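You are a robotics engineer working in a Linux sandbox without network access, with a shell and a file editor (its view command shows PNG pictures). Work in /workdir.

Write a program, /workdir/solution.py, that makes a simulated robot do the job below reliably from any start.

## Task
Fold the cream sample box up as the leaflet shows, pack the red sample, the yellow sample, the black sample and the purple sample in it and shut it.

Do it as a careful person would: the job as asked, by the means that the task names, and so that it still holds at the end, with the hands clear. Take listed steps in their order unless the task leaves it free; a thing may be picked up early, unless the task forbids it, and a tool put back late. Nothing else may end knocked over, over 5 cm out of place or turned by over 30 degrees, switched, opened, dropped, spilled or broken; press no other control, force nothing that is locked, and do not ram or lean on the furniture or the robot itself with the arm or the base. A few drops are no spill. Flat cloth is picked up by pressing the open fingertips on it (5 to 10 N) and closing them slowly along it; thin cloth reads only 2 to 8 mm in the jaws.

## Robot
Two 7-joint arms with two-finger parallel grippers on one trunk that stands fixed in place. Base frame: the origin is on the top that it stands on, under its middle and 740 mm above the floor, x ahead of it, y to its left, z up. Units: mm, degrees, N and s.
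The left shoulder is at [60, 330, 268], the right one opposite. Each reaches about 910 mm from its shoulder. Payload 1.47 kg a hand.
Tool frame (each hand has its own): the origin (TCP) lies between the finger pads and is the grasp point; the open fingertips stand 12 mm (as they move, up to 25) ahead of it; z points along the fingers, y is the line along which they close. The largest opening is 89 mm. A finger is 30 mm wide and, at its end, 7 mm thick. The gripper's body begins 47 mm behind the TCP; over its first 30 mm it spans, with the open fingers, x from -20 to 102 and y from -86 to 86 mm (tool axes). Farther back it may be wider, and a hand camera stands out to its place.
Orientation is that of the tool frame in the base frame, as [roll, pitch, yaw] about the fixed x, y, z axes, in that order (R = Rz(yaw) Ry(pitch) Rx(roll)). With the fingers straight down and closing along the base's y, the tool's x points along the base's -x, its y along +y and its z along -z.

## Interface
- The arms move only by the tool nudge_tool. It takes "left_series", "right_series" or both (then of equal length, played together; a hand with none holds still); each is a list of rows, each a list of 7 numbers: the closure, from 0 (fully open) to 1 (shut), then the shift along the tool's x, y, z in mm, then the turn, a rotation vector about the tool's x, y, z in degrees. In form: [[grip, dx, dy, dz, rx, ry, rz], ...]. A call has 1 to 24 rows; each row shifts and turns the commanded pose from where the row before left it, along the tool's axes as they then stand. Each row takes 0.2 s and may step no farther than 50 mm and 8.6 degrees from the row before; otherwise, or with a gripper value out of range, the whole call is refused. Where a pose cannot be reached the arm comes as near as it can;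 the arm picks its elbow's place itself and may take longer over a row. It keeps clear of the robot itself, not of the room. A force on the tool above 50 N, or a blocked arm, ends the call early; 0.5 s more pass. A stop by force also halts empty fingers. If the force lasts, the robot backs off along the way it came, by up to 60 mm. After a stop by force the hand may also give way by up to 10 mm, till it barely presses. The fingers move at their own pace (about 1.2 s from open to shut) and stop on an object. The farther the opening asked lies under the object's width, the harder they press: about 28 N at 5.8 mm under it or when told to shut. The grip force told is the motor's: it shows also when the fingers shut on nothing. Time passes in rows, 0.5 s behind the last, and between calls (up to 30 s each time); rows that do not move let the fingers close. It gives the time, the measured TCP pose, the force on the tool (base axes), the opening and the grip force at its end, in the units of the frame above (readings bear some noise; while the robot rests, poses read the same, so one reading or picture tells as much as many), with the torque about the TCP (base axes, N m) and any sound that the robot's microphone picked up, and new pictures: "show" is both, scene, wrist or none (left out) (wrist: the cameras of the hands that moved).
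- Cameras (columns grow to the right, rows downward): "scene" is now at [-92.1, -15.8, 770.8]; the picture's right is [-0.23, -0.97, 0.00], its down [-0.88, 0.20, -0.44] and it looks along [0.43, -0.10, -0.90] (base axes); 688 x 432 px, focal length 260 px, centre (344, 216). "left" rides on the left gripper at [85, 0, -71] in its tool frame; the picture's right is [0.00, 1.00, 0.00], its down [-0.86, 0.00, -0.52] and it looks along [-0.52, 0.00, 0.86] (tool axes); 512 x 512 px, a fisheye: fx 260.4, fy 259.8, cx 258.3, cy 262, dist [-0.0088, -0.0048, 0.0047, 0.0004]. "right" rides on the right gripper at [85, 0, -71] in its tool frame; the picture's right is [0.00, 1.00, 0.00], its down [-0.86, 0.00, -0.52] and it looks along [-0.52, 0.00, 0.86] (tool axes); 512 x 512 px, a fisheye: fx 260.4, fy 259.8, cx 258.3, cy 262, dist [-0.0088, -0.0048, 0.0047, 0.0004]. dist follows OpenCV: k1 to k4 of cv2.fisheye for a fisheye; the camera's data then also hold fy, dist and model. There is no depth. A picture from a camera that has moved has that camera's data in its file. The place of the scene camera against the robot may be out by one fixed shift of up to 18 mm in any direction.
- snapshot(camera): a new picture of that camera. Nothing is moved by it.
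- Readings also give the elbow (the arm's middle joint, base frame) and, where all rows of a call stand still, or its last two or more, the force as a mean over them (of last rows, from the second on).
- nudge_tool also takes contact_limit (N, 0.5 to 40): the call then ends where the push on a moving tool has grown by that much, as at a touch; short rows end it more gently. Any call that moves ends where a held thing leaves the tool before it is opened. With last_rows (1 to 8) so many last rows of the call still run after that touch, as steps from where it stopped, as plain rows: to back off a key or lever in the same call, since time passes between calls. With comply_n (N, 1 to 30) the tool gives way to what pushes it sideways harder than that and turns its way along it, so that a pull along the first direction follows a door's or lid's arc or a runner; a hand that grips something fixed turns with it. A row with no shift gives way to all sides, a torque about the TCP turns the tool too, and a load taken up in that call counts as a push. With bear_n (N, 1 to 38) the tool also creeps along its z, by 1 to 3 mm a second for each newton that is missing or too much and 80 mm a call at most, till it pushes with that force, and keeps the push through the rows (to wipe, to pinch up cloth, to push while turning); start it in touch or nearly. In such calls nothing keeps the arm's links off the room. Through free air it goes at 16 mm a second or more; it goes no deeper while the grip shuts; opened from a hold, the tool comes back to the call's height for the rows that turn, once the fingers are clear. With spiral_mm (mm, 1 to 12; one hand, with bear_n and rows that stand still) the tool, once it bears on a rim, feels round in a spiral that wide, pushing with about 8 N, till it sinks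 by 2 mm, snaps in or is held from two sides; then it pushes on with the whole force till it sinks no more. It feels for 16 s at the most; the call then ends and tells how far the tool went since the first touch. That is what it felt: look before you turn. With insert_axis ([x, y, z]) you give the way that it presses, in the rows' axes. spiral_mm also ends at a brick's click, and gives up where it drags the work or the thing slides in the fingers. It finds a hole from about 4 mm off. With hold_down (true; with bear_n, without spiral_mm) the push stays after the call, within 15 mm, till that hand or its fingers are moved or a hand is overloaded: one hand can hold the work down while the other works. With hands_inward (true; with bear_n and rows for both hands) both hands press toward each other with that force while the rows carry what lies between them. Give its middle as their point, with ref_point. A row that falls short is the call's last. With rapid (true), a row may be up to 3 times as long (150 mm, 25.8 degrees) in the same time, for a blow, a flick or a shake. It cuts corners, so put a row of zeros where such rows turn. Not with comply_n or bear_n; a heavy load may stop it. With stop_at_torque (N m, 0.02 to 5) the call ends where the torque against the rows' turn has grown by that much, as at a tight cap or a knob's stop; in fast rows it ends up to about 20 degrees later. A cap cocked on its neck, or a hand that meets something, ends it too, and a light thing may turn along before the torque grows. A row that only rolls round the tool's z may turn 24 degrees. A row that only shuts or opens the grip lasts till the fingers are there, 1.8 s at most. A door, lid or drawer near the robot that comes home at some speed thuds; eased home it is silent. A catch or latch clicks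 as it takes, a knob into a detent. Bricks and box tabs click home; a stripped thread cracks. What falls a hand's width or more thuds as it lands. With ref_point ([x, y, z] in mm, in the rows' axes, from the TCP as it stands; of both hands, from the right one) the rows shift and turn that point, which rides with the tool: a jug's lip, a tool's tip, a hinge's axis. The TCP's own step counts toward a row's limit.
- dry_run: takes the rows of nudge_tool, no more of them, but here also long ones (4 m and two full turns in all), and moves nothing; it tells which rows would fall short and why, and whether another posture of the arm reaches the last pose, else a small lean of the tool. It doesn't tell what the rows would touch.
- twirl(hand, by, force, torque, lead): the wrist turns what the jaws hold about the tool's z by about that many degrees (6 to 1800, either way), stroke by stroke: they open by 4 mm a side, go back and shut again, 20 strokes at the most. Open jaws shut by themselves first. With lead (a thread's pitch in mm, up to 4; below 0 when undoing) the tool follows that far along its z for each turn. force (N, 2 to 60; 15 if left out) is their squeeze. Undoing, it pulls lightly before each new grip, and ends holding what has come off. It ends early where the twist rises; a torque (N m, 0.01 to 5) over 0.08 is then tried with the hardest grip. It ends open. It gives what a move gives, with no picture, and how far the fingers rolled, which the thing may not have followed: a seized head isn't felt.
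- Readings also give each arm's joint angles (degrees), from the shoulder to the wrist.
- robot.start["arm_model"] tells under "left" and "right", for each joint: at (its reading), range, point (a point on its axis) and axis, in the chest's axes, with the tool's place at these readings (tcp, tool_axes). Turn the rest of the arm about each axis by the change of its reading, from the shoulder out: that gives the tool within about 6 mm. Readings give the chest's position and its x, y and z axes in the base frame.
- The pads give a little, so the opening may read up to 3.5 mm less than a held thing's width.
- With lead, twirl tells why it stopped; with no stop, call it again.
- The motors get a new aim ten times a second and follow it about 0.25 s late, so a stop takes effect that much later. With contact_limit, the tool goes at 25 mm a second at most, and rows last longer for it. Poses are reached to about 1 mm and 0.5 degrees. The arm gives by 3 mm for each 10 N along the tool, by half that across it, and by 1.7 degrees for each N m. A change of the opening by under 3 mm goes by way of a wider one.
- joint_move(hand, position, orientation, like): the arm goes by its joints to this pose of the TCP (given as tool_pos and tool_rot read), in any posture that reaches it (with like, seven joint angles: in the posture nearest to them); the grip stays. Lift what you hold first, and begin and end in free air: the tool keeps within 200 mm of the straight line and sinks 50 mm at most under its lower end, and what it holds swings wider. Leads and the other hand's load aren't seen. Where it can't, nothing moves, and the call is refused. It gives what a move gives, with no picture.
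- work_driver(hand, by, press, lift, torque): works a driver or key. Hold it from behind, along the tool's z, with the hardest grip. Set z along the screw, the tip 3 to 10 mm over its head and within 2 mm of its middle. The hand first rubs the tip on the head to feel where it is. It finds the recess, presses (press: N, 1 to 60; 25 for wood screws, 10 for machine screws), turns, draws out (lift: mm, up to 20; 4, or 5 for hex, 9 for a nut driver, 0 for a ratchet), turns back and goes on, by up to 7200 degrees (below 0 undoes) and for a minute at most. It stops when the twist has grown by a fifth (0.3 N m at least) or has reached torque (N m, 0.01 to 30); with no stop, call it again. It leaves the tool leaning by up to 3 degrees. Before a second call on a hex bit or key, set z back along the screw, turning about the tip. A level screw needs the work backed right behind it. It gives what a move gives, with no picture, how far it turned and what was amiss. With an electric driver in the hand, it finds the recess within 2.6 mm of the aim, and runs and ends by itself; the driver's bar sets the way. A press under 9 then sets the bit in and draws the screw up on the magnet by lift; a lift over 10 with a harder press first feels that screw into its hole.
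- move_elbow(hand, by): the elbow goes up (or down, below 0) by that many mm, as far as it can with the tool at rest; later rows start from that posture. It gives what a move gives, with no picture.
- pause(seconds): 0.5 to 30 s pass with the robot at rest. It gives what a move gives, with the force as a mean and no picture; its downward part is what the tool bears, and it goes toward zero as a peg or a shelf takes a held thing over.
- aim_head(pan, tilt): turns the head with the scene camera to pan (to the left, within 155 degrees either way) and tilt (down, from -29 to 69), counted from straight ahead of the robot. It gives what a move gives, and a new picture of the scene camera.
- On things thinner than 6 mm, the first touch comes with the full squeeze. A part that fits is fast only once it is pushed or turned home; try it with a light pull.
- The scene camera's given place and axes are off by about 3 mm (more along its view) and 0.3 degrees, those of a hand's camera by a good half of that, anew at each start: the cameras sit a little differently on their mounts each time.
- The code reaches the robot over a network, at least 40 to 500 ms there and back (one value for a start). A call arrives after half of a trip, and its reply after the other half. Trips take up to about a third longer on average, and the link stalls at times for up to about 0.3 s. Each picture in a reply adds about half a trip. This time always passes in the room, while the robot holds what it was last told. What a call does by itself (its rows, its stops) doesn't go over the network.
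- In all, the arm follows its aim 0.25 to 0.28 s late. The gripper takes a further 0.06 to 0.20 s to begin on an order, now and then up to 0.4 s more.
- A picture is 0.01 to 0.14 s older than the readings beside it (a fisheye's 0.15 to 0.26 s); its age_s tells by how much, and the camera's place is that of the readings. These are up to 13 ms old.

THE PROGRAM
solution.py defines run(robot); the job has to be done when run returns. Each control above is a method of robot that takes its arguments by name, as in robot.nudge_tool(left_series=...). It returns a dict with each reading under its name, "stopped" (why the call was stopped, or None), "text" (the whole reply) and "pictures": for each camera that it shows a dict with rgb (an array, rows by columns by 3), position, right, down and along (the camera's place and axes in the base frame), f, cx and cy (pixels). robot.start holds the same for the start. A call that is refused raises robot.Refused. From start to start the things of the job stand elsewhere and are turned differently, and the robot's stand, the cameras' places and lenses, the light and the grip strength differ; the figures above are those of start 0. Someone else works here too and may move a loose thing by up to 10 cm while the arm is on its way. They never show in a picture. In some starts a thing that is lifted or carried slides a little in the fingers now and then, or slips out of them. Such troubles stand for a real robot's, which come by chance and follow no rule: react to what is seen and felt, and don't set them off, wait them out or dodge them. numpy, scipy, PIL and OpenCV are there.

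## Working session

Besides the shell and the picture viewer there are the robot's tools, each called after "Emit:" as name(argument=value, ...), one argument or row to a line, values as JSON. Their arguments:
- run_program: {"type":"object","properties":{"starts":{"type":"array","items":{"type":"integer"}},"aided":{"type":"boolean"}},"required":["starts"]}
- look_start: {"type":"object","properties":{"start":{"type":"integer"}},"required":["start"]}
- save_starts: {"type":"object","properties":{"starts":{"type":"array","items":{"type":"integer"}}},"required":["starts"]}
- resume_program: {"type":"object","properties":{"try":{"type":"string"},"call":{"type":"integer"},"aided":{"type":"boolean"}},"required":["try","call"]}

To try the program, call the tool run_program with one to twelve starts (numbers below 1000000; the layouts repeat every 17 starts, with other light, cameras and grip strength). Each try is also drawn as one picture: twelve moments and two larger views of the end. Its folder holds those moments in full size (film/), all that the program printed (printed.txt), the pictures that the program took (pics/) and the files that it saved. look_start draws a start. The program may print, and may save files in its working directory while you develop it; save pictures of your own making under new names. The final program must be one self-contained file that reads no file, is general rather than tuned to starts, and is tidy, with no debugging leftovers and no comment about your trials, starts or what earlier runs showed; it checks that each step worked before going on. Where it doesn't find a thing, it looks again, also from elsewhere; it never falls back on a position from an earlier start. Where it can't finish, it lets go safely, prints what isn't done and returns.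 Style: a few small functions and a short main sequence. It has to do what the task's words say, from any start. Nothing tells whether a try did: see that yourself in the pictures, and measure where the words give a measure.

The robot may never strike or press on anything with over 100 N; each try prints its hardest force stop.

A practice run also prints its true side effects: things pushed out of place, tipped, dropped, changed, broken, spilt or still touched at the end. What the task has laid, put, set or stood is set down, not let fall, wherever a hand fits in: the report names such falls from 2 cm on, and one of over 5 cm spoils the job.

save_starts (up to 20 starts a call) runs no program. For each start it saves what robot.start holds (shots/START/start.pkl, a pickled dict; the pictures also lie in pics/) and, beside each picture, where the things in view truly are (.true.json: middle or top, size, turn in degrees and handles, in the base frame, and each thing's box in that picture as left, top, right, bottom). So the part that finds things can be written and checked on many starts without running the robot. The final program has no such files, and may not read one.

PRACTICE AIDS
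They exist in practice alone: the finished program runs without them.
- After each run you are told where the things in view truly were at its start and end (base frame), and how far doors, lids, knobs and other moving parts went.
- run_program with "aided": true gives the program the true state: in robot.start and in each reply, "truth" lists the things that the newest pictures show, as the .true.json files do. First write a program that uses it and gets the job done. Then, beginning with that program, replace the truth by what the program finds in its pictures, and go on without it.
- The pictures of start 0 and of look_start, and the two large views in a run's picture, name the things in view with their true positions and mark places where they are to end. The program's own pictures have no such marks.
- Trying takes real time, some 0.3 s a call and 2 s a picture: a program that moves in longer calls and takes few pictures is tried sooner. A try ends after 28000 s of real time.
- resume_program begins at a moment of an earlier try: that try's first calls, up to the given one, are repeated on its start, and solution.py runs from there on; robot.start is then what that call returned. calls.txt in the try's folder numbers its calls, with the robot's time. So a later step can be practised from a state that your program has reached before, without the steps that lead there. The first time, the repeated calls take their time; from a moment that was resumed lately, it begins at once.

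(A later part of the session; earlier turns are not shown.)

```bash
cd /workdir; cat src/d_folding.py src/e_packing.py
```

```text
# ---------------------------------------------------------------- folding

# A way gives the spots that each hand must reach, what the hands then do, and the worker if only one will do.
Way = namedtuple('Way', 'holder worker act hand', defaults=[None])
# A step's outcomes are the angles that it may leave its creases at, first those of success.
Step = namedtuple('Step', 'title ways outcomes')
SIDES = {1: 'right', -1: 'left'}


def holds(point, away, lean=0.2):
    """The spots at which a hand can hold the card down at a point while it leans away from the other hand."""
    spots = [finger((*point, 3), -Z - lean * away, camera) for camera in (away, np.cross(away, Z), np.cross(Z, away))]
    return [spot.shifted(abs(spot.tool[2, :2]) @ [15, 4] * Z) for spot in spots]


def edge_finger(name):
    """A panel's length, and the spot with the shut fingers' narrow side at (out, up) from its crease."""
    _, hinge, out, outline = PANELS[name]
    return ((outline - hinge) @ out).max(), lambda a, b: finger(hinge + a * out + b * Z, camera=out, touch=(-15, 0))


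def start_edge(hand, name):
    """Bends a flat panel up by friction on its edge, so that it stays off the table."""
    (length, at), out = edge_finger(name), PANELS[name][2]
    for _ in range(3):
        hand.go(at(length + 6, 5))
        hand.go(at(length + 4, -1), step=2)
        shift = hand.bear(at(length, -1.5), 12 * out + 3 * Z)
        hand.go(*(at(*(length + shift @ out) * cs(a) + [0, shift[2] - 1.5]) for a in range(3, 40, 3)), step=6)
        lifted = np.linalg.norm(hand.force()) > 1.5
        hand.go(at(length + 4, 0.6 * length), step=12)
        if lifted:
            return
    raise Trouble('the edge slips off the fingers')


def fold_up(job, holder, worker, hold, name, over):
    """Folds a panel up from the table, and beyond upright, since it springs back."""
    holder.press(hold, 28)
    job.look(worker)
    length, at = edge_finger(name)
    if job.folds.get(name, 0) < 20:
        start_edge(worker, name)

    def under(a, clear=1.5):
        return at(*(length - np.interp(a, [0, 30, 70], [5, 6, 12])) * cs(a) + clear * cs(a - 90))

    worker.go(at(length + 4, 0.6 * length), at(length + 4, 0), step=20)
    worker.go(*map(under, (3, 6, 10, 15, 21, 28, 36, 45, 55, 66, 78, *range(90, over, 12))), under(over, 0.5), step=8)
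    job.wait(1)
    worker.insist(under(over, 0.5))
    job.wait(3.5)
    worker.go(*(under(a, 3) for a in np.linspace(over, 0.6 * over - 15, 5)[1:]), at(0.8 * length, length + 20), step=20)


def folding_up(title, name, over, success, point, away):
    length, at = edge_finger(name)
    return Step(title, [Way([hold], [at(length + 10, 0), at(12 - length, 12)],
                            partial(fold_up, hold=hold, name=name, over=over))
                        for hold in holds(point, away)], [success, {name: 35}, {name: 0}])


def ear_finger(side, end, camera, angle):
    """The spot at which the shut fingers have swung an ear in by this angle."""
    c, s = cs(angle)
    normal = np.array([side * c, end * s, 0])
    point = [side * (86.5 - 38 * s), end * (63.2 + 38 * c), 13] + normal * (abs(normal) @ [8, 15, 0] + 1.5)
    return finger(point, -Z - 0.2 * side * X, camera)


def swing_ear(job, holder, worker, hold, at, over, righting):
    holder.press(hold, 16)
    job.look(worker)
    worker.go(at(-65).shifted(45 * Z), at(-65), step=25)
    worker.go(*map(at, np.linspace(-65, over, 16)[1:]), step=14)
    job.wait(4)
    worker.go(*map(at, np.linspace(over, 60, 5)[1:]), at(60).shifted(50 * Z), *righting[:2], step=25)
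    worker.go(*righting[1:3], step=6)
    worker.go(righting[1], step=10)


def folding_ear(side, end):
    """An ear's step. Swinging it in bends the side out, so the fingers end by pushing that upright."""
    (name, over), ways = (('front ear', side), 155) if end < 0 else (('back ear', side), 151), []
    for camera in (Y, -Y):
        at = partial(ear_finger, side, end, camera)
        righting = [finger((side * x, 25 * end, z), -Z - 0.2 * side * X, camera)
                    for x, z in ((112, 63), (112, 35), (92, 35))]
        ways += [Way([hold], [at(-65), at(20), at(110)], partial(swing_ear, hold=hold, at=at, over=over, righting=righting))
                 for hold in holds((-45 * side, -28 * end), -side * X)]
    return Step(f'{SIDES[side]} {name[0]}', ways, [{name: angle} for angle in (90, -20)])


def front_pad(camera, x, point, tilt, gap, pad=1):
    """The spot with the end of the outer pad (or with pad -1 the inner one) at (out, up) from the front crease."""
    return finger((x, -66.5 - point[0], 1.5 + point[1]), (0, *cs(tilt - 90)), camera, gap, (0, pad * camera[0] * gap / 2))


def start_inner_wall(hand, at):
    """Bends the inner wall up by its edge with the outer pad, while the inner one keeps the wall top down."""
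    arc = ((4, 0.5, 0.5), (8, 1, -2.5), (14, 1.5, -3), (20, 2, -2), (28, 2, 0), (36, 2, 2), (45, 2, 4), (55, 1.5, 6), (65, 1, 7))
    hand.go(at((103, 60), 2, 50), at((103, 14), 2, 50), step=20)
    hand.go(at((103, 2), 2, 50), at((103, -1.5), 4, 50), step=6)
    _, inward, up = hand.bear(at((94.5, -1), 4, 50), 4 * Z - 9.5 * Y)
    for part in (arc[:3], arc[3:6], arc[6:]):
        hand.go(*(at((48.5, up - 0.8) + (46 - inward - depth) * cs(a), tilt, 50) for a, depth, tilt in part), step=9)
    lifted = np.linalg.norm(hand.force()) > 1.5
    hand.go(at((80, 42), 7, 50), at((100, 30), 7, 50), step=20)
    if not lifted:
        raise Trouble('the edge slips off the fingers')


def raise_front(job, hand, at):
    """Stands the inner wall up between the open fingers, grips it, and draws the front wall up by it."""
    hand.go(at((100, 30), 7, 50), at((102, 1), 7, 50), step=15)
    hand.go(*(at(point, 7, 50) for point in ((95, 1), (90, 2), (86.5, 10), (82, 17))), step=6)
    hand.go(*(at(point, 7, 50) for point in ((77, 22), (70, 26), (64, 27.5), (56.5, 26.5))), step=10)
    hand.go(at((53, 22), 4, 25), *[at((51, 22), 0, 0)] * 3, step=10)
    hand.holding = True
    if hand.reading('finger_gap') < 0.8:
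        raise Trouble('the inner wall is not between the fingers')
    hand.go(*(at(45 * cs(a) + 6.8 * cs(20 + a * 5 / 6) + 19 * cs(90 + tilt) - [1.5 * cs(a)[0], 0], -tilt, 0)
              for a, tilt in zip(np.linspace(8, 92, 9), np.linspace(0, 12, 9))), step=10)
    job.wait(2)
    hand.holding = False
    hand.go(at((30, 75), 0, 40), at((50, 80), 7, 50), at((50, 115), 7, 50), step=15)


def roll_front(hand, at, bend):
    """Rolls the inner wall, now bent by this angle, over and down with the inner pad, and nips the double wall."""
    def on_inner(wall, top, inner, along, clear):
        return 45 * cs(wall) + 6.8 * cs(wall + top) + along * cs(wall + inner) + clear * cs(wall + inner - 90)

    def closing(inner, along, tilt):
        point = on_inner(88, 42, inner, along, 1.5)
        return at(point, tilt, (3.1 - point[0]) / cs(tilt)[0], -1)

    stations = [(45, 15, bend, 36, 12), (45, 15, bend, 36, 5), (65, 20, bend + 10, 36, 5), (85, 25, bend + 20, 37, 5)]
    hand.go(at((62, 110), 15, 50, -1), at(on_inner(*stations[0]), 15, 50, -1), step=20)
    hand.go(*(at(on_inner(*station), 15, 50, -1) for station in stations), step=8)
    stations = [(78, 40, 15), (90, 40, 15), (105, 40, 12), (120, 39, 9), (135, 39, 6), (148, 39, 3)]
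    hand.go(*(closing(*station) for station in stations if station[0] > bend + 20), step=6)
    hand.go(*(at((3.1, up), 0, gap) for up, gap in ((12, 28), (7.5, 27), (6.5, 23), (6.5, 18), (6.5, 13))), step=2)
    hand.open_to(3)


def latch_front(job, presser, pincher, top):
    """Presses the double wall down while the other hand nips it, till the tabs click into their slots."""
    presser.go(presser.here().at_height(95), top.shifted(14 * Z), step=30)
    for loose, firm in ((9, 5.5), (9, 3), (11, 7)):
        pincher.open_to(loose)
        presser.press(top, 30)
        if not job.clicked:
            pincher.open_to(firm)
            presser.go(presser.here().shifted(2 * Z), step=0.6)
        if job.clicked:
            return
    raise Trouble('the tabs have not clicked home')


def fold_front(job, holder, worker, hold, top, camera, x):
    holder.press(hold, 28)
    job.look(worker)
    job.clicked = False
    if not job.folds.get('front wall'):
        start_inner_wall(worker, partial(front_pad, camera, 0))
        raise_front(job, worker, partial(front_pad, camera, 0))
    try:
        roll_front(worker, partial(front_pad, camera, x), max(40, job.folds.get('wall top', 0) + job.folds.get('inner wall', 0)))
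        latch_front(job, holder, worker, top)
    finally:
        holder.go(holder.here().shifted(-75 * holder.here().tool[:3, 2]), step=15)
        worker.open_to(80)


def folding_front():
    ways = []
    for camera, side in ((X, 1), (X, -1), (-X, 1), (-X, -1)):
        for outlook in (Y, -side * X):
            hold = next(spot for spot in holds((0, 44), Y, 0.45) if spot.tool[:3, 0] @ outlook > 0.5)
            top = next(spot for spot in holds((-68 * side, -60), -side * X, 0.45)
                       if spot.tool[:3, 0] @ outlook > 0.5).shifted(48 * Z)
            ways.append(Way([hold, top], [front_pad(camera, 0, (103, 0), 4, 50), front_pad(camera, 60 * side, (3, 8), 0, 13)],
                            partial(fold_front, hold=hold, top=top, camera=camera, x=60 * side)))
    outcomes = ((89, 87, 93), (50, 30, 72), (50, 8, 71), (47, 5, 27), (0, 3, 20), (0, 0, 0))
    return Step('front wall', ways, [dict(zip(FRONT, angles)) for angles in outcomes])


def wing_finger(side, angle, gap=0, back=0):
    """The spot that grips a wing of the lid when the back wall is raised by this angle."""
    slant = 50 + 0.82 * angle
    point = [66.5, 1.5] + (112 - angle / 50) * cs(angle) + 18 * cs(angle + 90) + back * cs(slant)
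    return finger((82.3 * side, *point), (0, *-cs(slant)), (0, *cs(slant - 90)), gap)


def raise_back(job, holder, worker, hold, at):
    holder.press(hold, 18)
    job.look(worker)
    worker.go(at(0, 28, 70), at(0, 28), step=20)
    if worker.open_to(0, holding=True) < 0.5:
        raise Trouble('the wing is not between the fingers')
    worker.go(*map(at, np.linspace(0, 91, 14)[1:]), step=18)
    job.wait(3)
    worker.go(at(80), at(68), at(58), at(48), step=25)
    worker.open_to(28)
    worker.go(at(48, 28, 60), step=20)


def folding_back():
    fingers = {side: partial(wing_finger, side) for side in (1, -1)}
    return Step('back wall', [Way([hold], [at(0, 28, 70), at(0), at(45), at(91)], partial(raise_back, hold=hold, at=at))
                              for side, at in fingers.items() for hold in holds((-30 * side, -16), -side * X, 0.25)],
                [{'back wall': angle} for angle in (42, 15, 0)])


def folding_stages():
    """The leaflet's steps; those of one stage may come in any order."""
    return [[folding_up(f'{SIDES[s]} side', ('side', s), 151, {('side', s): 88, ('front ear', s): -20, ('back ear', s): -20},
                        (-40 * s, 0), -s * X) for s in SIDES],
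            [folding_ear(s, -1) for s in SIDES],
            [folding_front()],
            [folding_ear(s, 1) for s in SIDES],
            [folding_up('lid flap', 'flap', 101, {'flap': 58}, (0, 148), -Y)]
            + [folding_up(f'{SIDES[s]} lid wing', ('wing', s), 155, {('wing', s): 90}, (-35 * s, 185), -s * X) for s in SIDES],
            [folding_back()]]


def front_finger(point, lean):
    return finger((0, *point), (0, *cs(lean - 90)), -Y, touch=(-15, 0))


def lid_finger(wall, lid, along, lean, below=0):
    """The spot with the shut fingers on the lid's outside, for these slopes of the back wall and the lid."""
    point = [66.5, 1.5 - below] + 45.1 * cs(wall) + along * cs(lid) + 1.5 * cs(lid - 90)
    return finger((0, *point), (0, *cs(-lean - 90)), Y, touch=(-15, 0))


def shut_lid(job, front, back):
    """One hand backs the box and then tucks the flap in; the other swings the lid over and presses it down."""
    def on_lid(slope, below=5):
        return lid_finger(90, slope, 20, 180 - slope, below)

    def on_flap(slope, flap, depth):
        return front_finger([66.5, 46.5] + 122.5 * cs(slope) + 20 * cs(slope + flap)
                            + (1.5 - depth) * cs(slope + flap - 90), 12)

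    front.go(front_finger((-78, 70), 28), front_finger((-74, 25), 28), step=25)
    front.go(front_finger((-68.5, 25), 28), step=4)
    back.go(lid_finger(33, 31, 124, 0, -60), lid_finger(33, 31, 124, 0, 18), step=30)
    back.go(*(lid_finger(wall, lid, 124, 0, 18) for wall, lid in ((42, 44), (50, 55), (60, 70), (68, 85))),
            *(lid_finger(*s) for s in ((70, 92, 60, 5), (80, 110, 60, 5), (88, 125, 50, 10), (90, 138, 35, 18), (90, 148, 25, 24))),
            step=10)
    back.go(on_lid(154, 0), on_lid(154), step=2.5)
    front.go(front_finger((-95, 40), 28), front_finger((-95, 90), 20), on_flap(154, 58, -14), step=20)
    front.go(on_flap(155, 58, 0), step=6)
    for slope, flap, depth in ((156, 72, 1), (157, 87, 2), (158, 100, 3), (162, 98, 3), (165, 96, 3), (167, 94, 3)):
        job.move({front: [on_flap(slope, flap, depth)], back: [on_lid(slope)]}, step=3)
    front.go(on_flap(167, 95, -10).shifted(3 * Z), step=4)
    back.go(*map(on_lid, np.linspace(167, 183, 9)[1:]), step=2)
    press = holds((0, -38), -Y, 0.4)[0].shifted(45 * Z)
    front.go(front.here().shifted(45 * Z), press.shifted(40 * Z), press.shifted(20 * Z), step=15)
    front.bear(press, 12 * Z)
    job.wait(4)
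    ajar = front.here().tool[2, 3] - press.tool[2, 3]
    job.move({back: [on_lid(180, -25)], front: [press.shifted(20 * Z)]}, step=4)
    if ajar > 3:
        raise Trouble('the lid does not go down')


def shutting():
    way = Way([front_finger((-80, 25), 28), front_finger((-55, 60), 12)],
              [lid_finger(33, 31, 124, 0, 18), lid_finger(90, 154, 20, 26), lid_finger(90, 183, 20, -3)], shut_lid)
    return Step('lid', [way], [dict(zip(('back wall', 'lid', 'flap'), angles))
                               for angles in ((88, 93, 86), (88, 70, 70), (50, 50, 60), (45, 25, 58), (42, 0, 58))])


# ---------------------------------------------------------------- packing

SLOTS = {'red': (-35, 28), 'yellow': (35, 28), 'black': (-35, -24), 'purple': (35, -24)}    # the samples' places in the box
BOARD, FLOOR = 8, 3    # the heights of the sample board and of the box's floor


def sample_fit(view, colour):
    """For each cell of the map, how well a picture shows the sample there, and how well on the board."""
    red, blue, light = view.tint[..., 0], view.tint[..., 1], view.light
    glaze = {'red': (red > 0.65) & (abs(blue) < 0.3),
             'yellow': (blue < -0.55) & (abs(red - 0.4) < 0.2),
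             'purple': (blue > 0.28) & (red > 0.33),
             'black': (light < -0.8) & (abs(red - 0.22) < 0.18) & (abs(blue) < 0.2)}[colour]
    wood = (abs(red - 0.4) < 0.08) & (abs(blue + 0.3) < 0.17)
    pixels = project(view.cam, MAP_POINTS + 24 * Z).reshape(*MAP_SHAPE, 2)
    radius = CELL * np.hypot(*np.indices((27, 27)) - 13)

    def share(mask, inner, outer):
        ring = np.float32((radius >= inner) & (radius <= outer))
        return cv2.filter2D(sample(np.float32(mask), pixels), -1, ring / ring.sum())

    fit = np.maximum(share(glaze, 8, 20) - 2 * share(glaze, 25, 34) - 0.2, 0)
    fit *= share(wood + view.card + view.table > 0, 25, 39) > 0.45
    return fit.ravel(), (fit * share(wood, 25, 39)).ravel()


def sight_sample(views, colour, near=None):
    """The place of a sample's foot, or None."""
    fit, on_board = np.sum([sample_fit(view, colour) for view in views], axis=0)
    if near is not None:
        fit *= np.linalg.norm(MAP_POINTS - near, axis=1) < 130
    k = np.argmax(fit + 3 * on_board * (fit > 0))
    if fit[k] > 0.15:
        return MAP_POINTS[k] + (BOARD if on_board[k] > 0.3 * fit[k] else FLOOR) * Z


def round_sample(foot, lean, yaw, gap):
    """The spot with the fingers on either side of a sample."""
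    r = turn(Z, yaw) @ turn(X, lean)
    return finger(foot + (3 + 15 * abs(r[2, 1])) * Z, r @ -Z, r @ -Y, gap)


def clear_over(job, spot):
    """The spot, raised so that the hand and a sample in it pass over the other samples and the box."""
    rim = job.rim()
    away = np.linalg.norm(rim[:, :2] - (spot.tool[:2, 3] + 20 * spot.tool[:2, 2]), axis=1)
    return spot.shifted(max((rim[:, 2] + 8 - np.interp(away, [55, 85, 130, 160], [0, 55, 55, 200])).max(), 38) * Z)


def pack(job, hand, colour, lean, yaw):
    """Carries a sample to its slot, low over the table, and sets it down there."""
    def grasp():
        return job.local(round_sample(job.samples[colour], lean, yaw, 64))

    hand.jump(grasp().at_height(job.ceiling()))
    hand.go(clear_over(job, grasp()).shifted(30 * Z), step=25)
    if job.find_sample(hand, colour) > 25:
        raise Trouble('the sample has moved')
    hand.go(grasp().shifted(30 * Z), step=20)
    hand.go(grasp(), step=10)
    if hand.open_to(37, holding=True) < 38:
        raise Trouble('the sample is not between the fingers')
    start = Spot(grasp().shifted(-job.samples[colour][2] * Z).tool, hand.aim.grip)
    end = Spot(round_sample(np.array([*SLOTS[colour], 0]), lean, 0, 64).tool, hand.aim.grip)
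    hand.go(*(clear_over(job, spot) for spot in hand.swing(start, end)), step=25)
    job.look(hand)
    hand.go(clear_over(job, end), end.shifted(12 * Z), step=15)
    if hand.reading('finger_gap') < 38:
        raise Trouble('the sample has slipped out')
    hand.touch(end.shifted((FLOOR - 1) * Z))
    hand.open_to(58)
    job.samples[colour] = carry(job.frame, [*SLOTS[colour], FLOOR])
    hand.go(clear_over(job, hand.here()).shifted(30 * Z), step=20)
    if job.find_sample(hand, colour) > 12:
        raise Trouble('the sample is not in its slot')


def packing(job, colour):
    """The step that packs a sample, by the grasps that have most room where it now stands."""
    foot, grasps = job.samples[colour], []
    walls = carry(job.frame, job.rim())
    walls = walls[walls[:, 2] > 15, :2]
    for hand in job.hands:
        for lean in (0, -20, 20):
            yaws = job.place[2] + np.arange(0, 360, 15)
            frames, spot = placed(np.array([(*foot[:2], yaw) for yaw in yaws])), round_sample(BOARD * Z, lean, 0, 64)
            rooms = hand_room(hand, spot, frames)[0]
            for side in (36, -36):
                tips = frames[:, None, :2, 3] + side * frames[:, None, :2, 0]
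                rooms = np.minimum(rooms, 5 * (np.linalg.norm(tips - walls, axis=2).min(1, initial=99) - 14))
            best = np.argmax(rooms)
            grasps.append((rooms[best] - abs(lean) / 2, hand, lean, yaws[best]))
    enough = min(max(room for room, *_ in grasps) - 5, 0)
    ways = [Way([], [round_sample(np.array([*SLOTS[colour], FLOOR]), lean, 0, 64)],
                partial(pack, colour=colour, lean=lean, yaw=yaw), hand)
            for room, hand, lean, yaw in grasps if room >= enough]
    return Step(f'{colour} sample', ways, [])
```

```bash
cd /workdir; cat dev/debug.py dev/t1.py dev/mk dev/br dev/lg; cat src/a_geometry.py
```

```text
# ---- DEV ONLY
import pickle, time, json, base64
np.set_printoptions(suppress=True, linewidth=170, precision=1)
SHORT = {'left side':('side',-1),'right side':('side',1),'left front ear':('front ear',-1),'right front ear':('front ear',1),
 'left back ear':('back ear',-1),'right back ear':('back ear',1),'left lid wing':('wing',-1),'right lid wing':('wing',1),'lid flap':'flap',
 'lid':'lid','back wall':'back wall','front wall':'front wall','wall top':'wall top','inner wall':'inner wall'}
def abbr(n): return ''.join(w[0] for w in n.split()) if isinstance(n,str) else ('L' if n[1]<0 else 'R')+abbr(n[0])
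def true_state(tr):
    t={x['name']:x for x in tr or []};folds={};a=[];w=[]
    for k,n in SHORT.items():
        for name,x in t.items():
            if name.startswith('cream sample box') and (name[17:]==k or (k in('wall top','inner wall') and name.endswith(k))): folds[n]=x['now']
    if 'cream sample box' not in t: return None,folds
    b=t['cream sample box'];yaw=b['yaw'];a=[(0,0)];w=[b['centre'][:2]]
    for k,v in {'left side':(-86.5,0),'right side':(86.5,0),'front wall':(0,-66.5),'back wall':(0,66.5)}.items():
        if 'cream sample box '+k in t: a.append(v);w.append(t['cream sample box '+k]['pivot'][:2])
    a=np.array(a,float);w=np.array(w,float)
    if len(a)>3:
        A=a-a.mean(0);W=w-w.mean(0);y2=np.degrees(np.arctan2((A[:,0]*W[:,1]-A[:,1]*W[:,0]).sum(),(A*W).sum()));yaw+=np.clip(wrap(y2-yaw),-0.5,0.5)
    return np.array([*(w.mean(0)-turn(Z,yaw)[:2,:2]@a.mean(0)),yaw]),folds
def fstr(f): return ' '.join(f'{abbr(k)}={v:.0f}' for k,v in sorted(f.items(),key=lambda kv:abbr(kv[0])) if abs(v)>1.5)
LOG=open('log.txt','w')
def log(*a): print(*a,file=LOG,flush=True)
class Logged:
    def __init__(s,robot,n=0):
        s._r=robot;s.start=robot.start;s.Refused=robot.Refused;s.n=n;s.truth=None;s.t0=time.time();s.time=0;s.job=None
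    def __getattr__(s,name):
        def call(**kw):
            short={k[0] if k.endswith('series') else k:(len(v) if k.endswith('series') else np.round(v).tolist() if isinstance(v,list) else v) for k,v in kw.items()}
            try: r=getattr(s._r,name)(**kw)
            except s.Refused as e:
                log(f'#{s.n} {name} {short} REFUSED {e}');raise
            s.n+=1;s.time=r.get('time',s.time)
            if r.get('truth'): s.truth=r['truth']
            log(f'#{s.n} {name} {short} t={s.time} {r.get("stopped") or ""}')
            if name not in('snapshot','dry_run'):
                B=np.linalg.inv(s.job.frame) if s.job else np.eye(4)
                for h in('left','right'):
                    if h+'_tool_pos' in r and (h+'_series' in kw or kw.get('hand')==h or np.linalg.norm(r[h+'_force'])>2.5):
                        R=Rotation.from_euler('xyz',r[h+'_tool_rot'],degrees=True).as_matrix()
                        A=s.job.hands[h=='right'].aim.tool if s.job else np.eye(4);tip=r[h+'_tool_pos']+24.4*R[:,2]
                        log(f"    {h[0]} tip{carry(B,tip)} e{B[:3,:3]@(tip-carry(A,24.4*Z))} F{B[:3,:3]@r[h+'_force']} g{r[h+'_finger_gap']}/{r[h+'_finger_force']} q{np.round(r[h+'_joint angles']).astype(int)}")
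                for l in r['text'].split('\n'):
                    if any(k in l for k in('heard','out of reach','leant')): log('    | '+l[:300])
                if r.get('truth'):
                    p,f=true_state(r['truth']);log('      T',p,fstr(f))
            return r
        return call

class Enough(Exception): pass
STATE=None;STOP=lambda job:False;KEEP=True;BRIEF=[];RB=None
def note(*a):
    t=' '.join(str(x) for x in a);log('=====',t);BRIEF.append(t)
def _hook():
    global attempt,make_room,slide_box,run,print
    init,locate,survey,find,view,att,mr,sb,run0=Job.__init__,Job.locate,Job.survey,Job.find_sample,Job.view,attempt,make_room,slide_box,run
    keys=('place','folds','samples','done','offsets','tints','to_do')
    def init2(s,robot):
        if STATE: robot.start.setdefault('arm_model',STATE['arm_model'])
        init(s,robot);robot.job=s;s.skip=bool(STATE);s.views=[]
        if STATE:
            for k in keys:setattr(s,k,STATE[k])
            s.ground=Ground.__new__(Ground);s.ground.inside,s.ground.clear=(g.astype(float) for g in STATE['ground'])
            for h,(t,g) in zip(s.hands,STATE['aims']):h.aim=Spot(t,g)
    def err(s):
        p,f=true_state(s.robot.truth)
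        if p is None:return None
        e=carry(np.linalg.inv(placed(p)),[*s.place[:2],0]);e[2]=wrap(s.place[2]-p[2]);return e
    def view2(s,name):
        v=view(s,name);s.views.append(dict(name=name,pic=v.cam,tint=v.table_tint,truth=s.robot.truth,place=s.place.copy(),folds=dict(s.folds),n=s.robot.n))
        if KEEP:
            d=dict(s.views[-1]);d['pic']={k:x for k,x in v.cam.items() if k!='rgb'};d['png']=cv2.imencode('.png',v.cam['rgb'])[1]
            with open('views.pkl','ab') as f:pickle.dump(d,f)
        s.views=s.views[-3:];return v
    def locate2(s,views):
        m=locate(s,views);e=err(s);log('   LOOK',[v.name[0] for v in views],'moved',round(m,1),'err',e,'|',fstr(s.folds))
        if e is not None and np.linalg.norm(e)>4:note('ERR',e)
        return m
    def survey2(s):
        if s.skip:s.skip=False;return
        survey(s);note('survey',s.place.round(),'err',err(s));log(s.samples,s.offsets)
    def find2(s,hand,colour):
        m=find(s,hand,colour);t=[x for x in s.robot.truth or[] if x['name']==colour+' sample']
        log('   SAMPLE',colour,round(m,1),s.samples[colour],t and (t[0]['centre'],t[0]['tilt']));return m
    def att2(job,stages):
        pickle.dump({**{k:getattr(job,k) for k in keys},'n':job.robot.n,'arm_model':job.robot.start['arm_model'],'aims':[tuple(h.aim) for h in job.hands],
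            'ground':[np.clip(np.round(g),-120,120).astype(np.int8) for g in(job.ground.inside,job.ground.clear)]},open(f'state{job.robot.n}.pkl','wb'))
        if STOP(job):raise Enough
        job.cur=None;n=job.robot.n
        try:att(job,stages)
        finally:
            f=true_state(job.robot.truth)[1];c=job.cur
            if c:note(f'#{n} {c[0]}',*(f'{abbr(k)}={job.folds.get(k,0):.0f}/{f.get(k,-1):.0f}' for k in(c[1].outcomes or[[]])[0]))
    def mr2(job,stages):
        step,way,first=mr(job,stages);room=max(r[0] for r,_,_ in options(job,step,job.frame[None]))
        job.cur=(f"{list(first)[-1].name[0]}{room:.0f} {'' if step.outcomes else step.title}",step);log('===== BEGIN',step.title,job.cur[0],job.place);return step,way,first
    def sb2(job,hand,grip,path):
        log('===== SLIDE',hand.name,grip.tool[:3,3],grip.tool[:3,0],path[-1]);sb(job,hand,grip,path);note('slide',hand.name[0],path[-1].round().astype(int),(job.place-path[-1]).round().astype(int))
    pr=print
    def print2(*a,**k):
        if k:return pr(*a,**k)
        note(*(str(x)[:110] for x in a))
    def run2(robot):
        global STATE
        if not robot.start['time']:STATE=None
        elif STATE and 'states' in STATE:STATE=min(STATE['states'],key=lambda s:np.abs(s['aims'][0][0][:3,3]-robot.start['left_tool_pos']).sum()+np.abs(s['aims'][1][0][:3,3]-robot.start['right_tool_pos']).sum())
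        robot=Logged(robot,STATE['n'] if STATE else 0)
        try:run0(robot)
        except Enough:pass
        except Exception:
            import traceback;note(traceback.format_exc()[-600:])
        note(f't={robot.time} real={time.time()-robot.t0:.0f}',fstr(true_state(robot.truth)[1]));open('brief.txt','w').write('\n'.join(BRIEF)+'\n');pr(BRIEF[-1])
    Job.__init__,Job.locate,Job.survey,Job.find_sample,Job.view,attempt,make_room,slide_box,run,print=init2,locate2,survey2,find2,view2,att2,mr2,sb2,run2,print2
_hook()
STOP=lambda job:job.robot.time>1000 or sum('Setback' in b for b in BRIEF)>=4
#!/bin/sh
# mk [state.pkl ...]
cd /workdir; cat src/*.py dev/debug.py dev/t1.py > solution.py
[ -n "$1" ] && python3 -c "
import sys,base64,zlib,pickle;print('import zlib;STATE=pickle.loads(zlib.decompress(base64.b64decode(%r)))'%base64.b64encode(zlib.compress(pickle.dumps({'states':[pickle.load(open(f,'rb')) for f in sys.argv[1:]]}),9)))" "$@" >> solution.py
python3 -m py_compile solution.py; wc -c solution.py; date
#!/bin/sh
# br RUN... : briefs, one line each
for r in "$@"; do echo "== $r"; sed -e 's/Setback: /!/' -e 's/stopped in row/row/' -e 's/the force on the tool passed its limit at/F/' -e 's/ (the readings.*//' -e 's/ [LR][fb]e=-20[^ ]*//g' -e 's/  */ /g' -e 's/\[ /[/g' -e 's/fw=\([0-9]*\)\/\([-0-9]*\) wt=\([0-9]*\)\/\([-0-9]*\) iw=\([0-9]*\)\/\([-0-9]*\)/FW \1,\3,\5|\2,\4,\6/' /workdir/runs/$r/brief.txt | cut -c1-80 | uniq -c | sed 's/^ *1 //;s/^ *//' | tr '\n' ';'; echo; done
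#!/bin/sh
# lg RUN 'title' N : the Nth attempt of a step, short
awk -v N=$3 -v T="BEGIN $2" '/BEGIN|SLIDE/{on=0} index($0,T){n++; on=(n==N)} on' /workdir/runs/$1/log.txt | grep -v "snapshot" | sed -e 's/ q\[.*//' -e 's/nudge_tool //' -e "s/'position.*//" -e 's/  */ /g' -e 's/\[ /[/g' | python3 -c "
import sys,re
prev={};out=''
for l in sys.stdin:
    l=l.rstrip()
    if l.startswith(' T '):
        cur=dict(re.findall(r'(\w+)=(-?\d+)',l));m=re.search(r'\[.*\]',l);cur['']=m[0] if m else ''
        l=' T '+' '.join((k+'=' if k else '')+v for k,v in cur.items() if prev.get(k)!=v);prev|=cur
    out+=('\n' if l[:1] in '#=' else '')+l[:130]
print(out)"
"""Folds the cream sample box, packs the four samples in it and shuts it.

Lengths are mm and angles degrees. The box frame lies under the middle of the base panel,
with x to the right, y toward the lid and z up.
"""
import re
from collections import Counter, namedtuple
from contextlib import suppress
from functools import partial

import cv2
import numpy as np
from scipy import ndimage
from scipy.spatial.transform import Rotation

X, Y, Z = np.eye(3)


# ---------------------------------------------------------------- geometry

def unit(v):
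    return np.asarray(v, float) / np.linalg.norm(v)


def cs(angle):
    return np.array([np.cos(np.radians(angle)), np.sin(np.radians(angle))])


def wrap(angle):
    return (angle + 180) % 360 - 180


def pose(rotation, position):
    m = np.eye(4)
    m[:3, :3], m[:3, 3] = rotation, position
    return m


def turn(axis, angle):
    return cv2.Rodrigues(np.radians(angle) * np.asarray(axis, float))[0]


def placed(place):
    """The frame of a place (x, y, yaw) on the table, or of each of many."""
    x, y, yaw = np.moveaxis(place, -1, 0)
    (c, s), o = cs(yaw), 0 * x
    return np.moveaxis([[c, -s, o, x], [s, c, o, y], [o, o, o + 1, o], [o, o, o, o + 1]], (0, 1), (-2, -1))


def carry(m, points):
    return np.asarray(points) @ m[:3, :3].T + m[:3, 3]


def heading(v):
    return np.degrees(np.arctan2(v[..., 1], v[..., 0]))


def axes(along, across):
    z = unit(along)
    x = unit(across - z * np.dot(across, z))
    return np.column_stack([x, np.cross(z, x), z])


def project(cam, points):
    x, y, z = ((points - cam['position']) @ np.array([cam['right'], cam['down'], cam['along']]).T).T
    if cam.get('model') == 'fisheye':
        r = np.hypot(x, y) + 1e-9
        a = np.minimum(np.arctan2(r, z), 1.5)
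        scale = a * np.polyval([*cam['dist'][::-1], 1], a * a) / r
    else:
        scale = 1 / np.maximum(z, 1e-3)
    return np.column_stack([cam['cx'] + cam['f'] * x * scale, cam['cy'] + cam.get('fy', cam['f']) * y * scale])


def corrected(cam, offset):
    """A camera's data after a shift and a turn along its own axes."""
    own = np.column_stack([cam['right'], cam['down'], cam['along']])
    right, down, along = (own @ turn(offset[3:], 1)).T
    return {**cam, 'position': cam['position'] + own @ offset[:3], 'right': right, 'down': down, 'along': along}


def shadow(eye, points, height=0.0):
    """Where the rays from the eye through the points meet a level plane."""
    rays = points - eye
    return (eye + rays * ((height - eye[2]) / np.minimum(rays[..., 2:], -1e-3)))[..., :2]


# ---------------------------------------------------------------- the blank

def both_halves(half):
    return half + [(-x, y) for x, y in half[::-1]]


def blank():
    """name: (parent, point on the hinge, direction away from the hinge, outline), lying flat."""
    panels = {
        'base': (None, (0, 0), Y, both_halves([(87.5, -66.5), (87.5, 66.5)])),
        'front wall': ('base', (0, -66.5), -Y, both_halves([(87.7, -111.5), (87.7, -66.5)])),
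        'wall top': ('front wall', (0, -111.5), -Y, both_halves([(83, -118.3), (83, -111.5)])),
        'inner wall': ('wall top', (0, -118.3), -Y, both_halves([(81, -163), (83.7, -118.3)])),
        'back wall': ('base', (0, 66.5), Y, both_halves([(87, 66.5), (87, 111.6)])),
        'lid': ('back wall', (0, 111.6), Y, both_halves([(82, 111.6), (82, 234.1)])),
        'flap': ('lid', (0, 234.1), Y, both_halves([(77, 234.1), (66, 271.6)])),
    }
    for s in (1, -1):
        for name, parent, hinge, out, outline in (
                ('side', 'base', (86.5, 0), s * X, [(86.5, -64), (131.3, -64), (131.3, 64), (86.5, 64)]),
                ('front ear', ('side', s), (110, -63.2), -Y,
                 [(89, -122.2), (119.5, -122.2), (129.7, -102), (129.7, -63.2), (89, -63.2)]),
                ('back ear', ('side', s), (110, 63.2), Y,
                 [(89, 63.2), (129.7, 63.2), (129.7, 97), (119.5, 115.8), (89, 115.8)]),
                ('wing', 'lid', (82, 188), s * X,
                 [(82, 117.5), (94, 121.5), (106, 134.5), (119.2, 158.5), (119.2, 214), (82, 228.3)])):
            panels[name, s] = (parent, (s * hinge[0], hinge[1]), out, [(s * x, y) for x, y in outline][::s])
    return {name: (parent, np.array([*hinge, 1.5]), out, np.array([(x, y, 1.5) for x, y in outline]))
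            for name, (parent, hinge, out, outline) in panels.items()}


PANELS = blank()
FRONT = ('front wall', 'wall top', 'inner wall')


def panel_frames(place, folds):
    frames = {None: placed(place)}
    for name, (parent, hinge, out, _) in PANELS.items():
        r = turn((out[1], -out[0], 0), folds.get(name, 0))
        frames[name] = frames[parent] @ pose(r, hinge - r @ hinge)
    return frames


def outlines(place, folds):
    frames = panel_frames(place, folds)
    return [carry(frames[name], panel[3]) for name, panel in PANELS.items()]


def rim_marks(outline):
    """Evenly spread points on an outline, with the direction of the edge at each."""
    marks = []
    for a, b in zip(outline, np.roll(outline, -1, 0)):
        n = int(np.linalg.norm(b - a) / 6)
        marks += [(a + (b - a) * k / n, unit(b - a)) for k in range(1, n)]
    return np.array(marks).transpose(1, 0, 2)


RIMS = {name: rim_marks(panel[3]) for name, panel in PANELS.items()}
```

```bash
cd /workdir; sed -n '262,330p' runs/084_start2/log.txt | cut -c1-230; dev/lg 084_start6 'left side' 1 | cut -c1-330; dev/br 084_start6 084_start8 084_start9 084_start15
```

```text
===== BEGIN left side r-33  [118.2  50.6  57.9]
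#93 joint_move {'hand': 'left', 'position': [142.0, 89.0, 135.0], 'like': [7.0, -10.0, 55.0, 140.0, 0.0, 55.0, 120.0], 'orientation': [180.0, 11.0, 58.0]} t=137.6 
    l tip[ 39.8  -0.5 111. ] e[46.8  2.4 -0.4] F[ 0.3 -0.7  0.1] g0.0/23.3 q[ 44 -47  24 170  34  54  99]
      T [118.2  49.6  57.9] 
#94 joint_move {'hand': 'right', 'position': [35.0, -82.0, 135.0], 'like': [41.0, -10.0, 55.0, 140.0, 0.0, 55.0, -142.0], 'orientation': [-180.0, 0.0, -122.0]} t=141.6 
    r tip[-157.1   -0.   110.4] e[ -16.   492.  -189.9] F[-0.6  0.8  1. ] g89.1/0.0 q[  78  -41   20  166   16   55 -154]
      T [118.2  49.6  57.9] 
#95 nudge_tool {'r': 1} t=143.8 
    r tip[-156.2   -0.   110.5] e[ 0.1 -0.  -0.1] F[ 0.5 -0.   0.3] g0.1/18.3 q[  78  -41   20  166   16   54 -154]
      T [118.2  49.6  57.9] 
#96 snapshot {'camera': 'left'} t=143.8 
#97 snapshot {'camera': 'right'} t=143.8 
   LOOK ['l', 'r'] moved 0.9 err [ 0.2 -0.1 -0.1] | 
#98 nudge_tool {'l': 4} t=146.2 
    l tip[40.6 -0.2 11.2] e[ 0.6 -0.2 -0.8] F[-0.7 -0.7 -0.1] g0.0/23.0 q[ 48 -19  28 174  50  22  87]
      T [118.2  49.6  57.9] 
#99 nudge_tool {'l': 5} t=148.0 
    l tip[39.4  0.8  5.7] e[ 0.4 -0.2  2.6] F[2.1 2.1 6.9] g0.0/22.2 q[ 49 -17  28 174  52  20  86]
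      T [118.6  49.6  57.7] 
#100 nudge_tool {'l': 4} t=149.5 
    l tip[39.4  0.7  5.1] e[-0.2 -3.1  8.7] F[ 4.3  4.5 29. ] g0.0/22.2 q[ 50 -17  29 174  52  19  87]
      T [118.6  49.4  57.7] 
#101 nudge_tool {'l': 1} t=150.4 
    l tip[39.4  0.7  4.8] e[ 0.3 -4.5  8.5] F[ 7.5  2.9 32.6] g0.0/22.5 q[ 50 -17  29 174  51  19  88]
      T [118.6  49.4  57.7] 
#102 nudge_tool {'l': 1} t=151.3 
    l tip[39.4  0.6  4.9] e[-0.  -5.2  7.9] F[ 7.  -0.8 27.6] g0.0/22.4 q[ 50 -17  29 174  52  19  87]
      T [118.6  49.4  57.7] 
#103 snapshot {'camera': 'right'} t=151.3 
   LOOK ['r'] moved 0.6 err [-0.3  0.1 -0.1] | 
#104 nudge_tool {'r': 3} t=153.2 
    l tip[39.7  1.   4.9] e[-0.1 -5.1  7.9] F[ 7.1  0.6 27.6] g0.0/21.8 q[ 50 -17  29 174  52  19  87]
    r tip[-151.6   -0.7    8.3] e[ 0.7 -0.7  1.8] F[0.6 0.7 0.4] g0.1/18.1 q[  76  -17   24  172   16   24 -153]
      T [118.4  49.4  57.7] 
#105 nudge_tool {'r': 4} t=154.7 
    l tip[39.8  1.   4.9] e[-0.1 -5.1  7.9] F[ 7.  -1.9 27.3] g0.0/21.9 q[ 50 -17  29 174  52  19  87]
    r tip[-150.6   -0.7    1.9] e[-0.3 -0.7  1.4] F[-0.1 -0.1 -0.7] g0.1/18.1 q[  76  -14   24  172   16   22 -153]
      T [118.2  49.4  57.9] 
#106 nudge_tool {'r': 4} t=156.2 
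    l tip[39.8  1.   4.9] e[-0.1 -5.1  7.9] F[ 7.3 -1.6 27.1] g0.0/21.8 q[ 50 -17  29 174  52  19  87]
    r tip[-146.1   -0.7    0.7] e[-3.7 -0.6 -0.3] F[-8.   0.5  4. ] g0.1/21.8 q[  74  -13   24  171   14   22 -153]
      T [118.2  49.4  57.9] 
#107 nudge_tool {'r': 1} t=157.2 
    l tip[39.8  1.   4.9] e[-0.1 -5.1  7.9] F[ 6.8 -1.  28.5] g0.0/21.9 q[ 50 -17  29 174  52  19  87]
    r tip[-146.1   -0.8    0.7] e[-5.  -0.9 -0.9] F[-7.7  0.9  4.3] g0.1/21.9 q[  74  -13   24  171   14   22 -153]
      T [118.2  49.4  57.9] 
#108 nudge_tool {'r': 1} t=158.1 
    l tip[39.8  1.   4.9] e[-0.1 -5.1  7.9] F[ 5.8 -1.5 27.2] g0.0/22.4 q[ 50 -17  29 174  52  19  87]
    r tip[-146.1   -0.8    0.7] e[-6.4 -1.2 -1.6] F[-6.9 -0.1  3.1] g0.1/22.4 q[  74  -13   24  171   14   22 -153]
      T [118.2  49.4  57.9] 
#109 nudge_tool {'r': 1} t=158.9 
    l tip[39.8  1.   4.9] e[-0.1 -5.1  7.9] F[ 7.4 -1.2 28.4] g0.0/21.9 q[ 50 -17  29 174  52  19  87]
    r tip[-146.1   -0.8    0.7] e[-8.1 -1.2 -2.1] F[-7.7 -0.4  3.6] g0.1/21.8 q[  74  -13   24  171   14   22 -153]
      T [118.2  49.4  57.9] 
#110 nudge_tool {'r': 1} t=159.8 
    l tip[39.8  1.   4.9] e[-0.1 -5.1  7.9] F[ 7.9 -0.8 27.9] g0.0/22.2 q[ 50 -17  29 174  52  19  87]
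    r tip[-146.1   -0.8    0.7] e[-9.6 -1.1 -2.6] F[-7.8  0.4  3.1] g0.1/22.1 q[  74  -13   24  171   14   22 -153]
      T [118.2  49.4  57.9] 
#111 nudge_tool {'r': 1} t=160.8 
    l tip[39.8  1.1  4.9] e[-0.2 -5.   7.9] F[ 7.  -0.9 28.4] g0.0/21.0 q[ 50 -17  29 174  52  19  87]
    r tip[-146.1   -0.8    0.7] e[-11.   -1.2  -3.1] F[-7.8 -0.6  3.8] g0.1/22.2 q[  74  -13   24  171   14   22 -153]
      T [118.2  49.4  57.9] 
#112 nudge_tool {'r': 1} t=161.7 
    l tip[39.8  1.   4.9] e[-0.2 -5.   7.9] F[ 6.9 -1.  27.7] g0.0/22.2 q[ 50 -17  29 174  52  19  87]
    r tip[-146.    -0.9    0.7] e[-12.3  -1.1  -3.6] F[-7.8  0.2  3.5] g0.1/22.0 q[  74  -13   24  171   14   22 -153]
      T [118.2  49.4  57.9] 
#113 nudge_tool {'r': 13} t=165.0 
    l tip[39.8  0.9  4.9] e[-0.3 -5.1  7.9] F[ 7.1 -0.7 27.2] g0.0/21.6 q[ 50 -17  29 174  52  19  87]
    r tip[-136.4   -0.5   21.2] e[-9.9 -0.5 -3.4] F[-0.1 -1.   1.2] g0.1/18.5 q[  75  -18   23  170   14   28 -154]

===== BEGIN left side r13 [255.3 2. 122.3]
#30 joint_move {'hand': 'left', l tip[40. 0.1 111.2] e[10.7 -5.8 -0.1] F[0.4 0.6 0.4] g0.1/18.2 T [255.4 0.8 122.4]
#31 joint_move {'hand': 'right', r tip[-156.4 0. 110.5] e[233.5 -4.8 -189.5] F[1.6 0.1 -0.4] g88.7/0.1 T 
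#32 {'r': 1} t=62.9 r tip[-156.5 -0.2 110.6] e[-0.2 -0.2 0. ] F[-1.2 1.3 0.2] g0.0/22.1 T  LOOK ['l', 'r'] moved 0.6 err [0.6 -0.2 -0.1] |
#35 {'l': 4} t=65.1 l tip[41.2 -2.1 10.8] e[1.2 -2.1 1. ] F[-0.7 0.2 0.5] g0.1/18.1 T 
#36 {'l': 5} t=66.7 l tip[38.6 -0.4 3.1] e[-0.9 -0.4 1.9] F[2.9 -2.1 8.4] g0.1/17.4 T [255.4 -0.8 122.4]
#37 {'l': 3} t=67.9 l tip[34.8 0.3 2.5] e[-5.5 1.1 5.2] F[17.5 -2.4 44.9] g0.1/21.7 T [257. -4. 122.4]
#38 {'l': 2} t=68.9 l tip[36. -0.2 3.1] e[-7.5 1.4 5.5] F[-3.6 0.4 10.7] g0.1/17.7 T [256.6 -3.2 122.4]
#39 {'l': 3} t=70.0 stopped in row 3 (left hand): the force on the tool passed its limit at 54 N (the readings are from after the  l tip[35. 0.6 3.4] e[-8.2 2.1 11.4] F[2.3 0.9 6.7] g0.1/18.1 T [256.2 -4.2 122.2]
#40 {'l': 5} t=71.7 l tip[38.2 -1.1 111.9] e[3.2 -1.7 0.7] F[0.3 -0.1 0. ] g0.1/17.7 T [256.4 -4.2 122.4] LOOK ['l', 'r'] moved 5.0 err [0.7 -0.3 -0.1] |
===== #21 r13 Ls=0/0 Lfe=0/0 Lbe=0/0
===== Setback: stopped in row 3 (left hand): the force on the tool passed its limit at 54 N (the readings are from after the
== 084_start6
survey [293. -35. 120.] err [0.5 0.2 0.3];slide l [248 10 120] [7 -8 2];#21 r13 Ls=0/0 Lfe=0/0 Lbe=0/0;!row 3 (left hand): F 54 N;#42 r7 Ls=0/0 Lfe=0/0 Lbe=0/0;!row 2 (left hand): F 56 N;#55 r3 Ls=0/0 Lfe=0/0 Lbe=0/0;!row 3 (left hand): F 78 N;slide l [230 3 122] [4 -2 1];#66 r24 Ls=88/90;slide l [296 -16 93] [0 0 0];#100 l36 Rs=88/88;#142 r65 Lfe=90/91;#161 l45 Rfe=90/91;#179 r19 FW 89,87,93|89,87,92;slide l [373 101 163] [-1 -1 0];#226 r30 Lbe=90/92;#259 r17 Rbe=90/93;#281 r9 f=58/60;#307 l4 Rw=90/92;slide l [293 114 233] [-1 -1 0];#332 l24 Lw=90/92;#371 r18 bw=42/-1;#393 r62 red sample;!the sample is not between the fingers;t=636.5 real=988 Lbe=92 Lfe=90 Ls=92 Lw=92 bw=43 f=60 iw=92 wt=87;
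== 084_start8
survey [171. -132. 140.] err [-0.2 0.3 -0.2];slide l [171 -42 140] [0 -16 1];slide l [186 -102 141] [-1 2 0];#21 r-4 Ls=88/88;slide r [261 -205 141] [1 0 0];#61 l9 Rs=88/88;#100 l5 Rfe=90/90;#120 r5 Lfe=90/89;slide l [271 -83 191] [0 1 0];#139 l3 FW 89,87,93|89,84,94;slide l [238 -94 171] [1 0 -1];#195 r23 Lbe=90/92;slide l [268 -94 101] [-2 0 0];#226 l24 Rbe=90/92;slide l [282 -169 31] [0 2 1];#256 l13 Rw=90/92;slide l [160 -183 -29] [1 -1 0];#292 l19 Lw=90/92;#328 l9 f=58/58;slide l [250 55 182] [1 -1 0];slide l [221 40 181] [1 0 0];#354 r-5 bw=42/-1;ERR [-1.9 -4.5 -0.1];#400 r74 red sample;#419 r41 yellow sample;#437 r41 black sample;#455 r69 purple sample;!it found no way there; nothing moved;#458 r68 purple sample;!it found no way there; nothing moved;#460 r68 purple sample;!it found no way there; nothing moved;#461 r68 purple sample;!it found no way there; nothing moved;t=775.5 real=1248 Lfe=90 Rbe=92 Rfe=90 Rs=91 Rw=92 f=58 fw=89 iw=95 wt=84;
== 084_start9
survey [164. -156. 51.] err [0.3 -0.3 -0.3];slide r [89 -126 51] [72 -27 0];slide r [101 -123 51] [51 -24 0];slide r [92 -133 51] [7 2 -1];4 !the hands have no room for the right side;t=88.9 real=162 ;
== 084_start15
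survey [231. 16. 109.] err [-0. 0.2 -0.2];#21 r10 Ls=88/90;slide l [305 1 99] [0 0 0];#47 l23 Rs=88/89;#82 r52 Lfe=90/90;#101 l47 Rfe=90/90;#119 r26 FW 50,30,72|89,81,98;!row 1 (right hand): the held thing left the tool; the commanded pose is now the;#158 r27 FW 50,30,72|89,93,86;!the tabs have not clicked home;#212 r28 FW 50,30,72|89,93,86;!the tabs have not clicked home;#264 r30 FW 50,30,72|89,93,86;!the tabs have not clicked home;t=523.3 real=752 Lbe=-29 Lfe=90 Ls=90 Rbe=-25 Rfe=90 Rs=90 fw=89 iw=86 wt=93;
```

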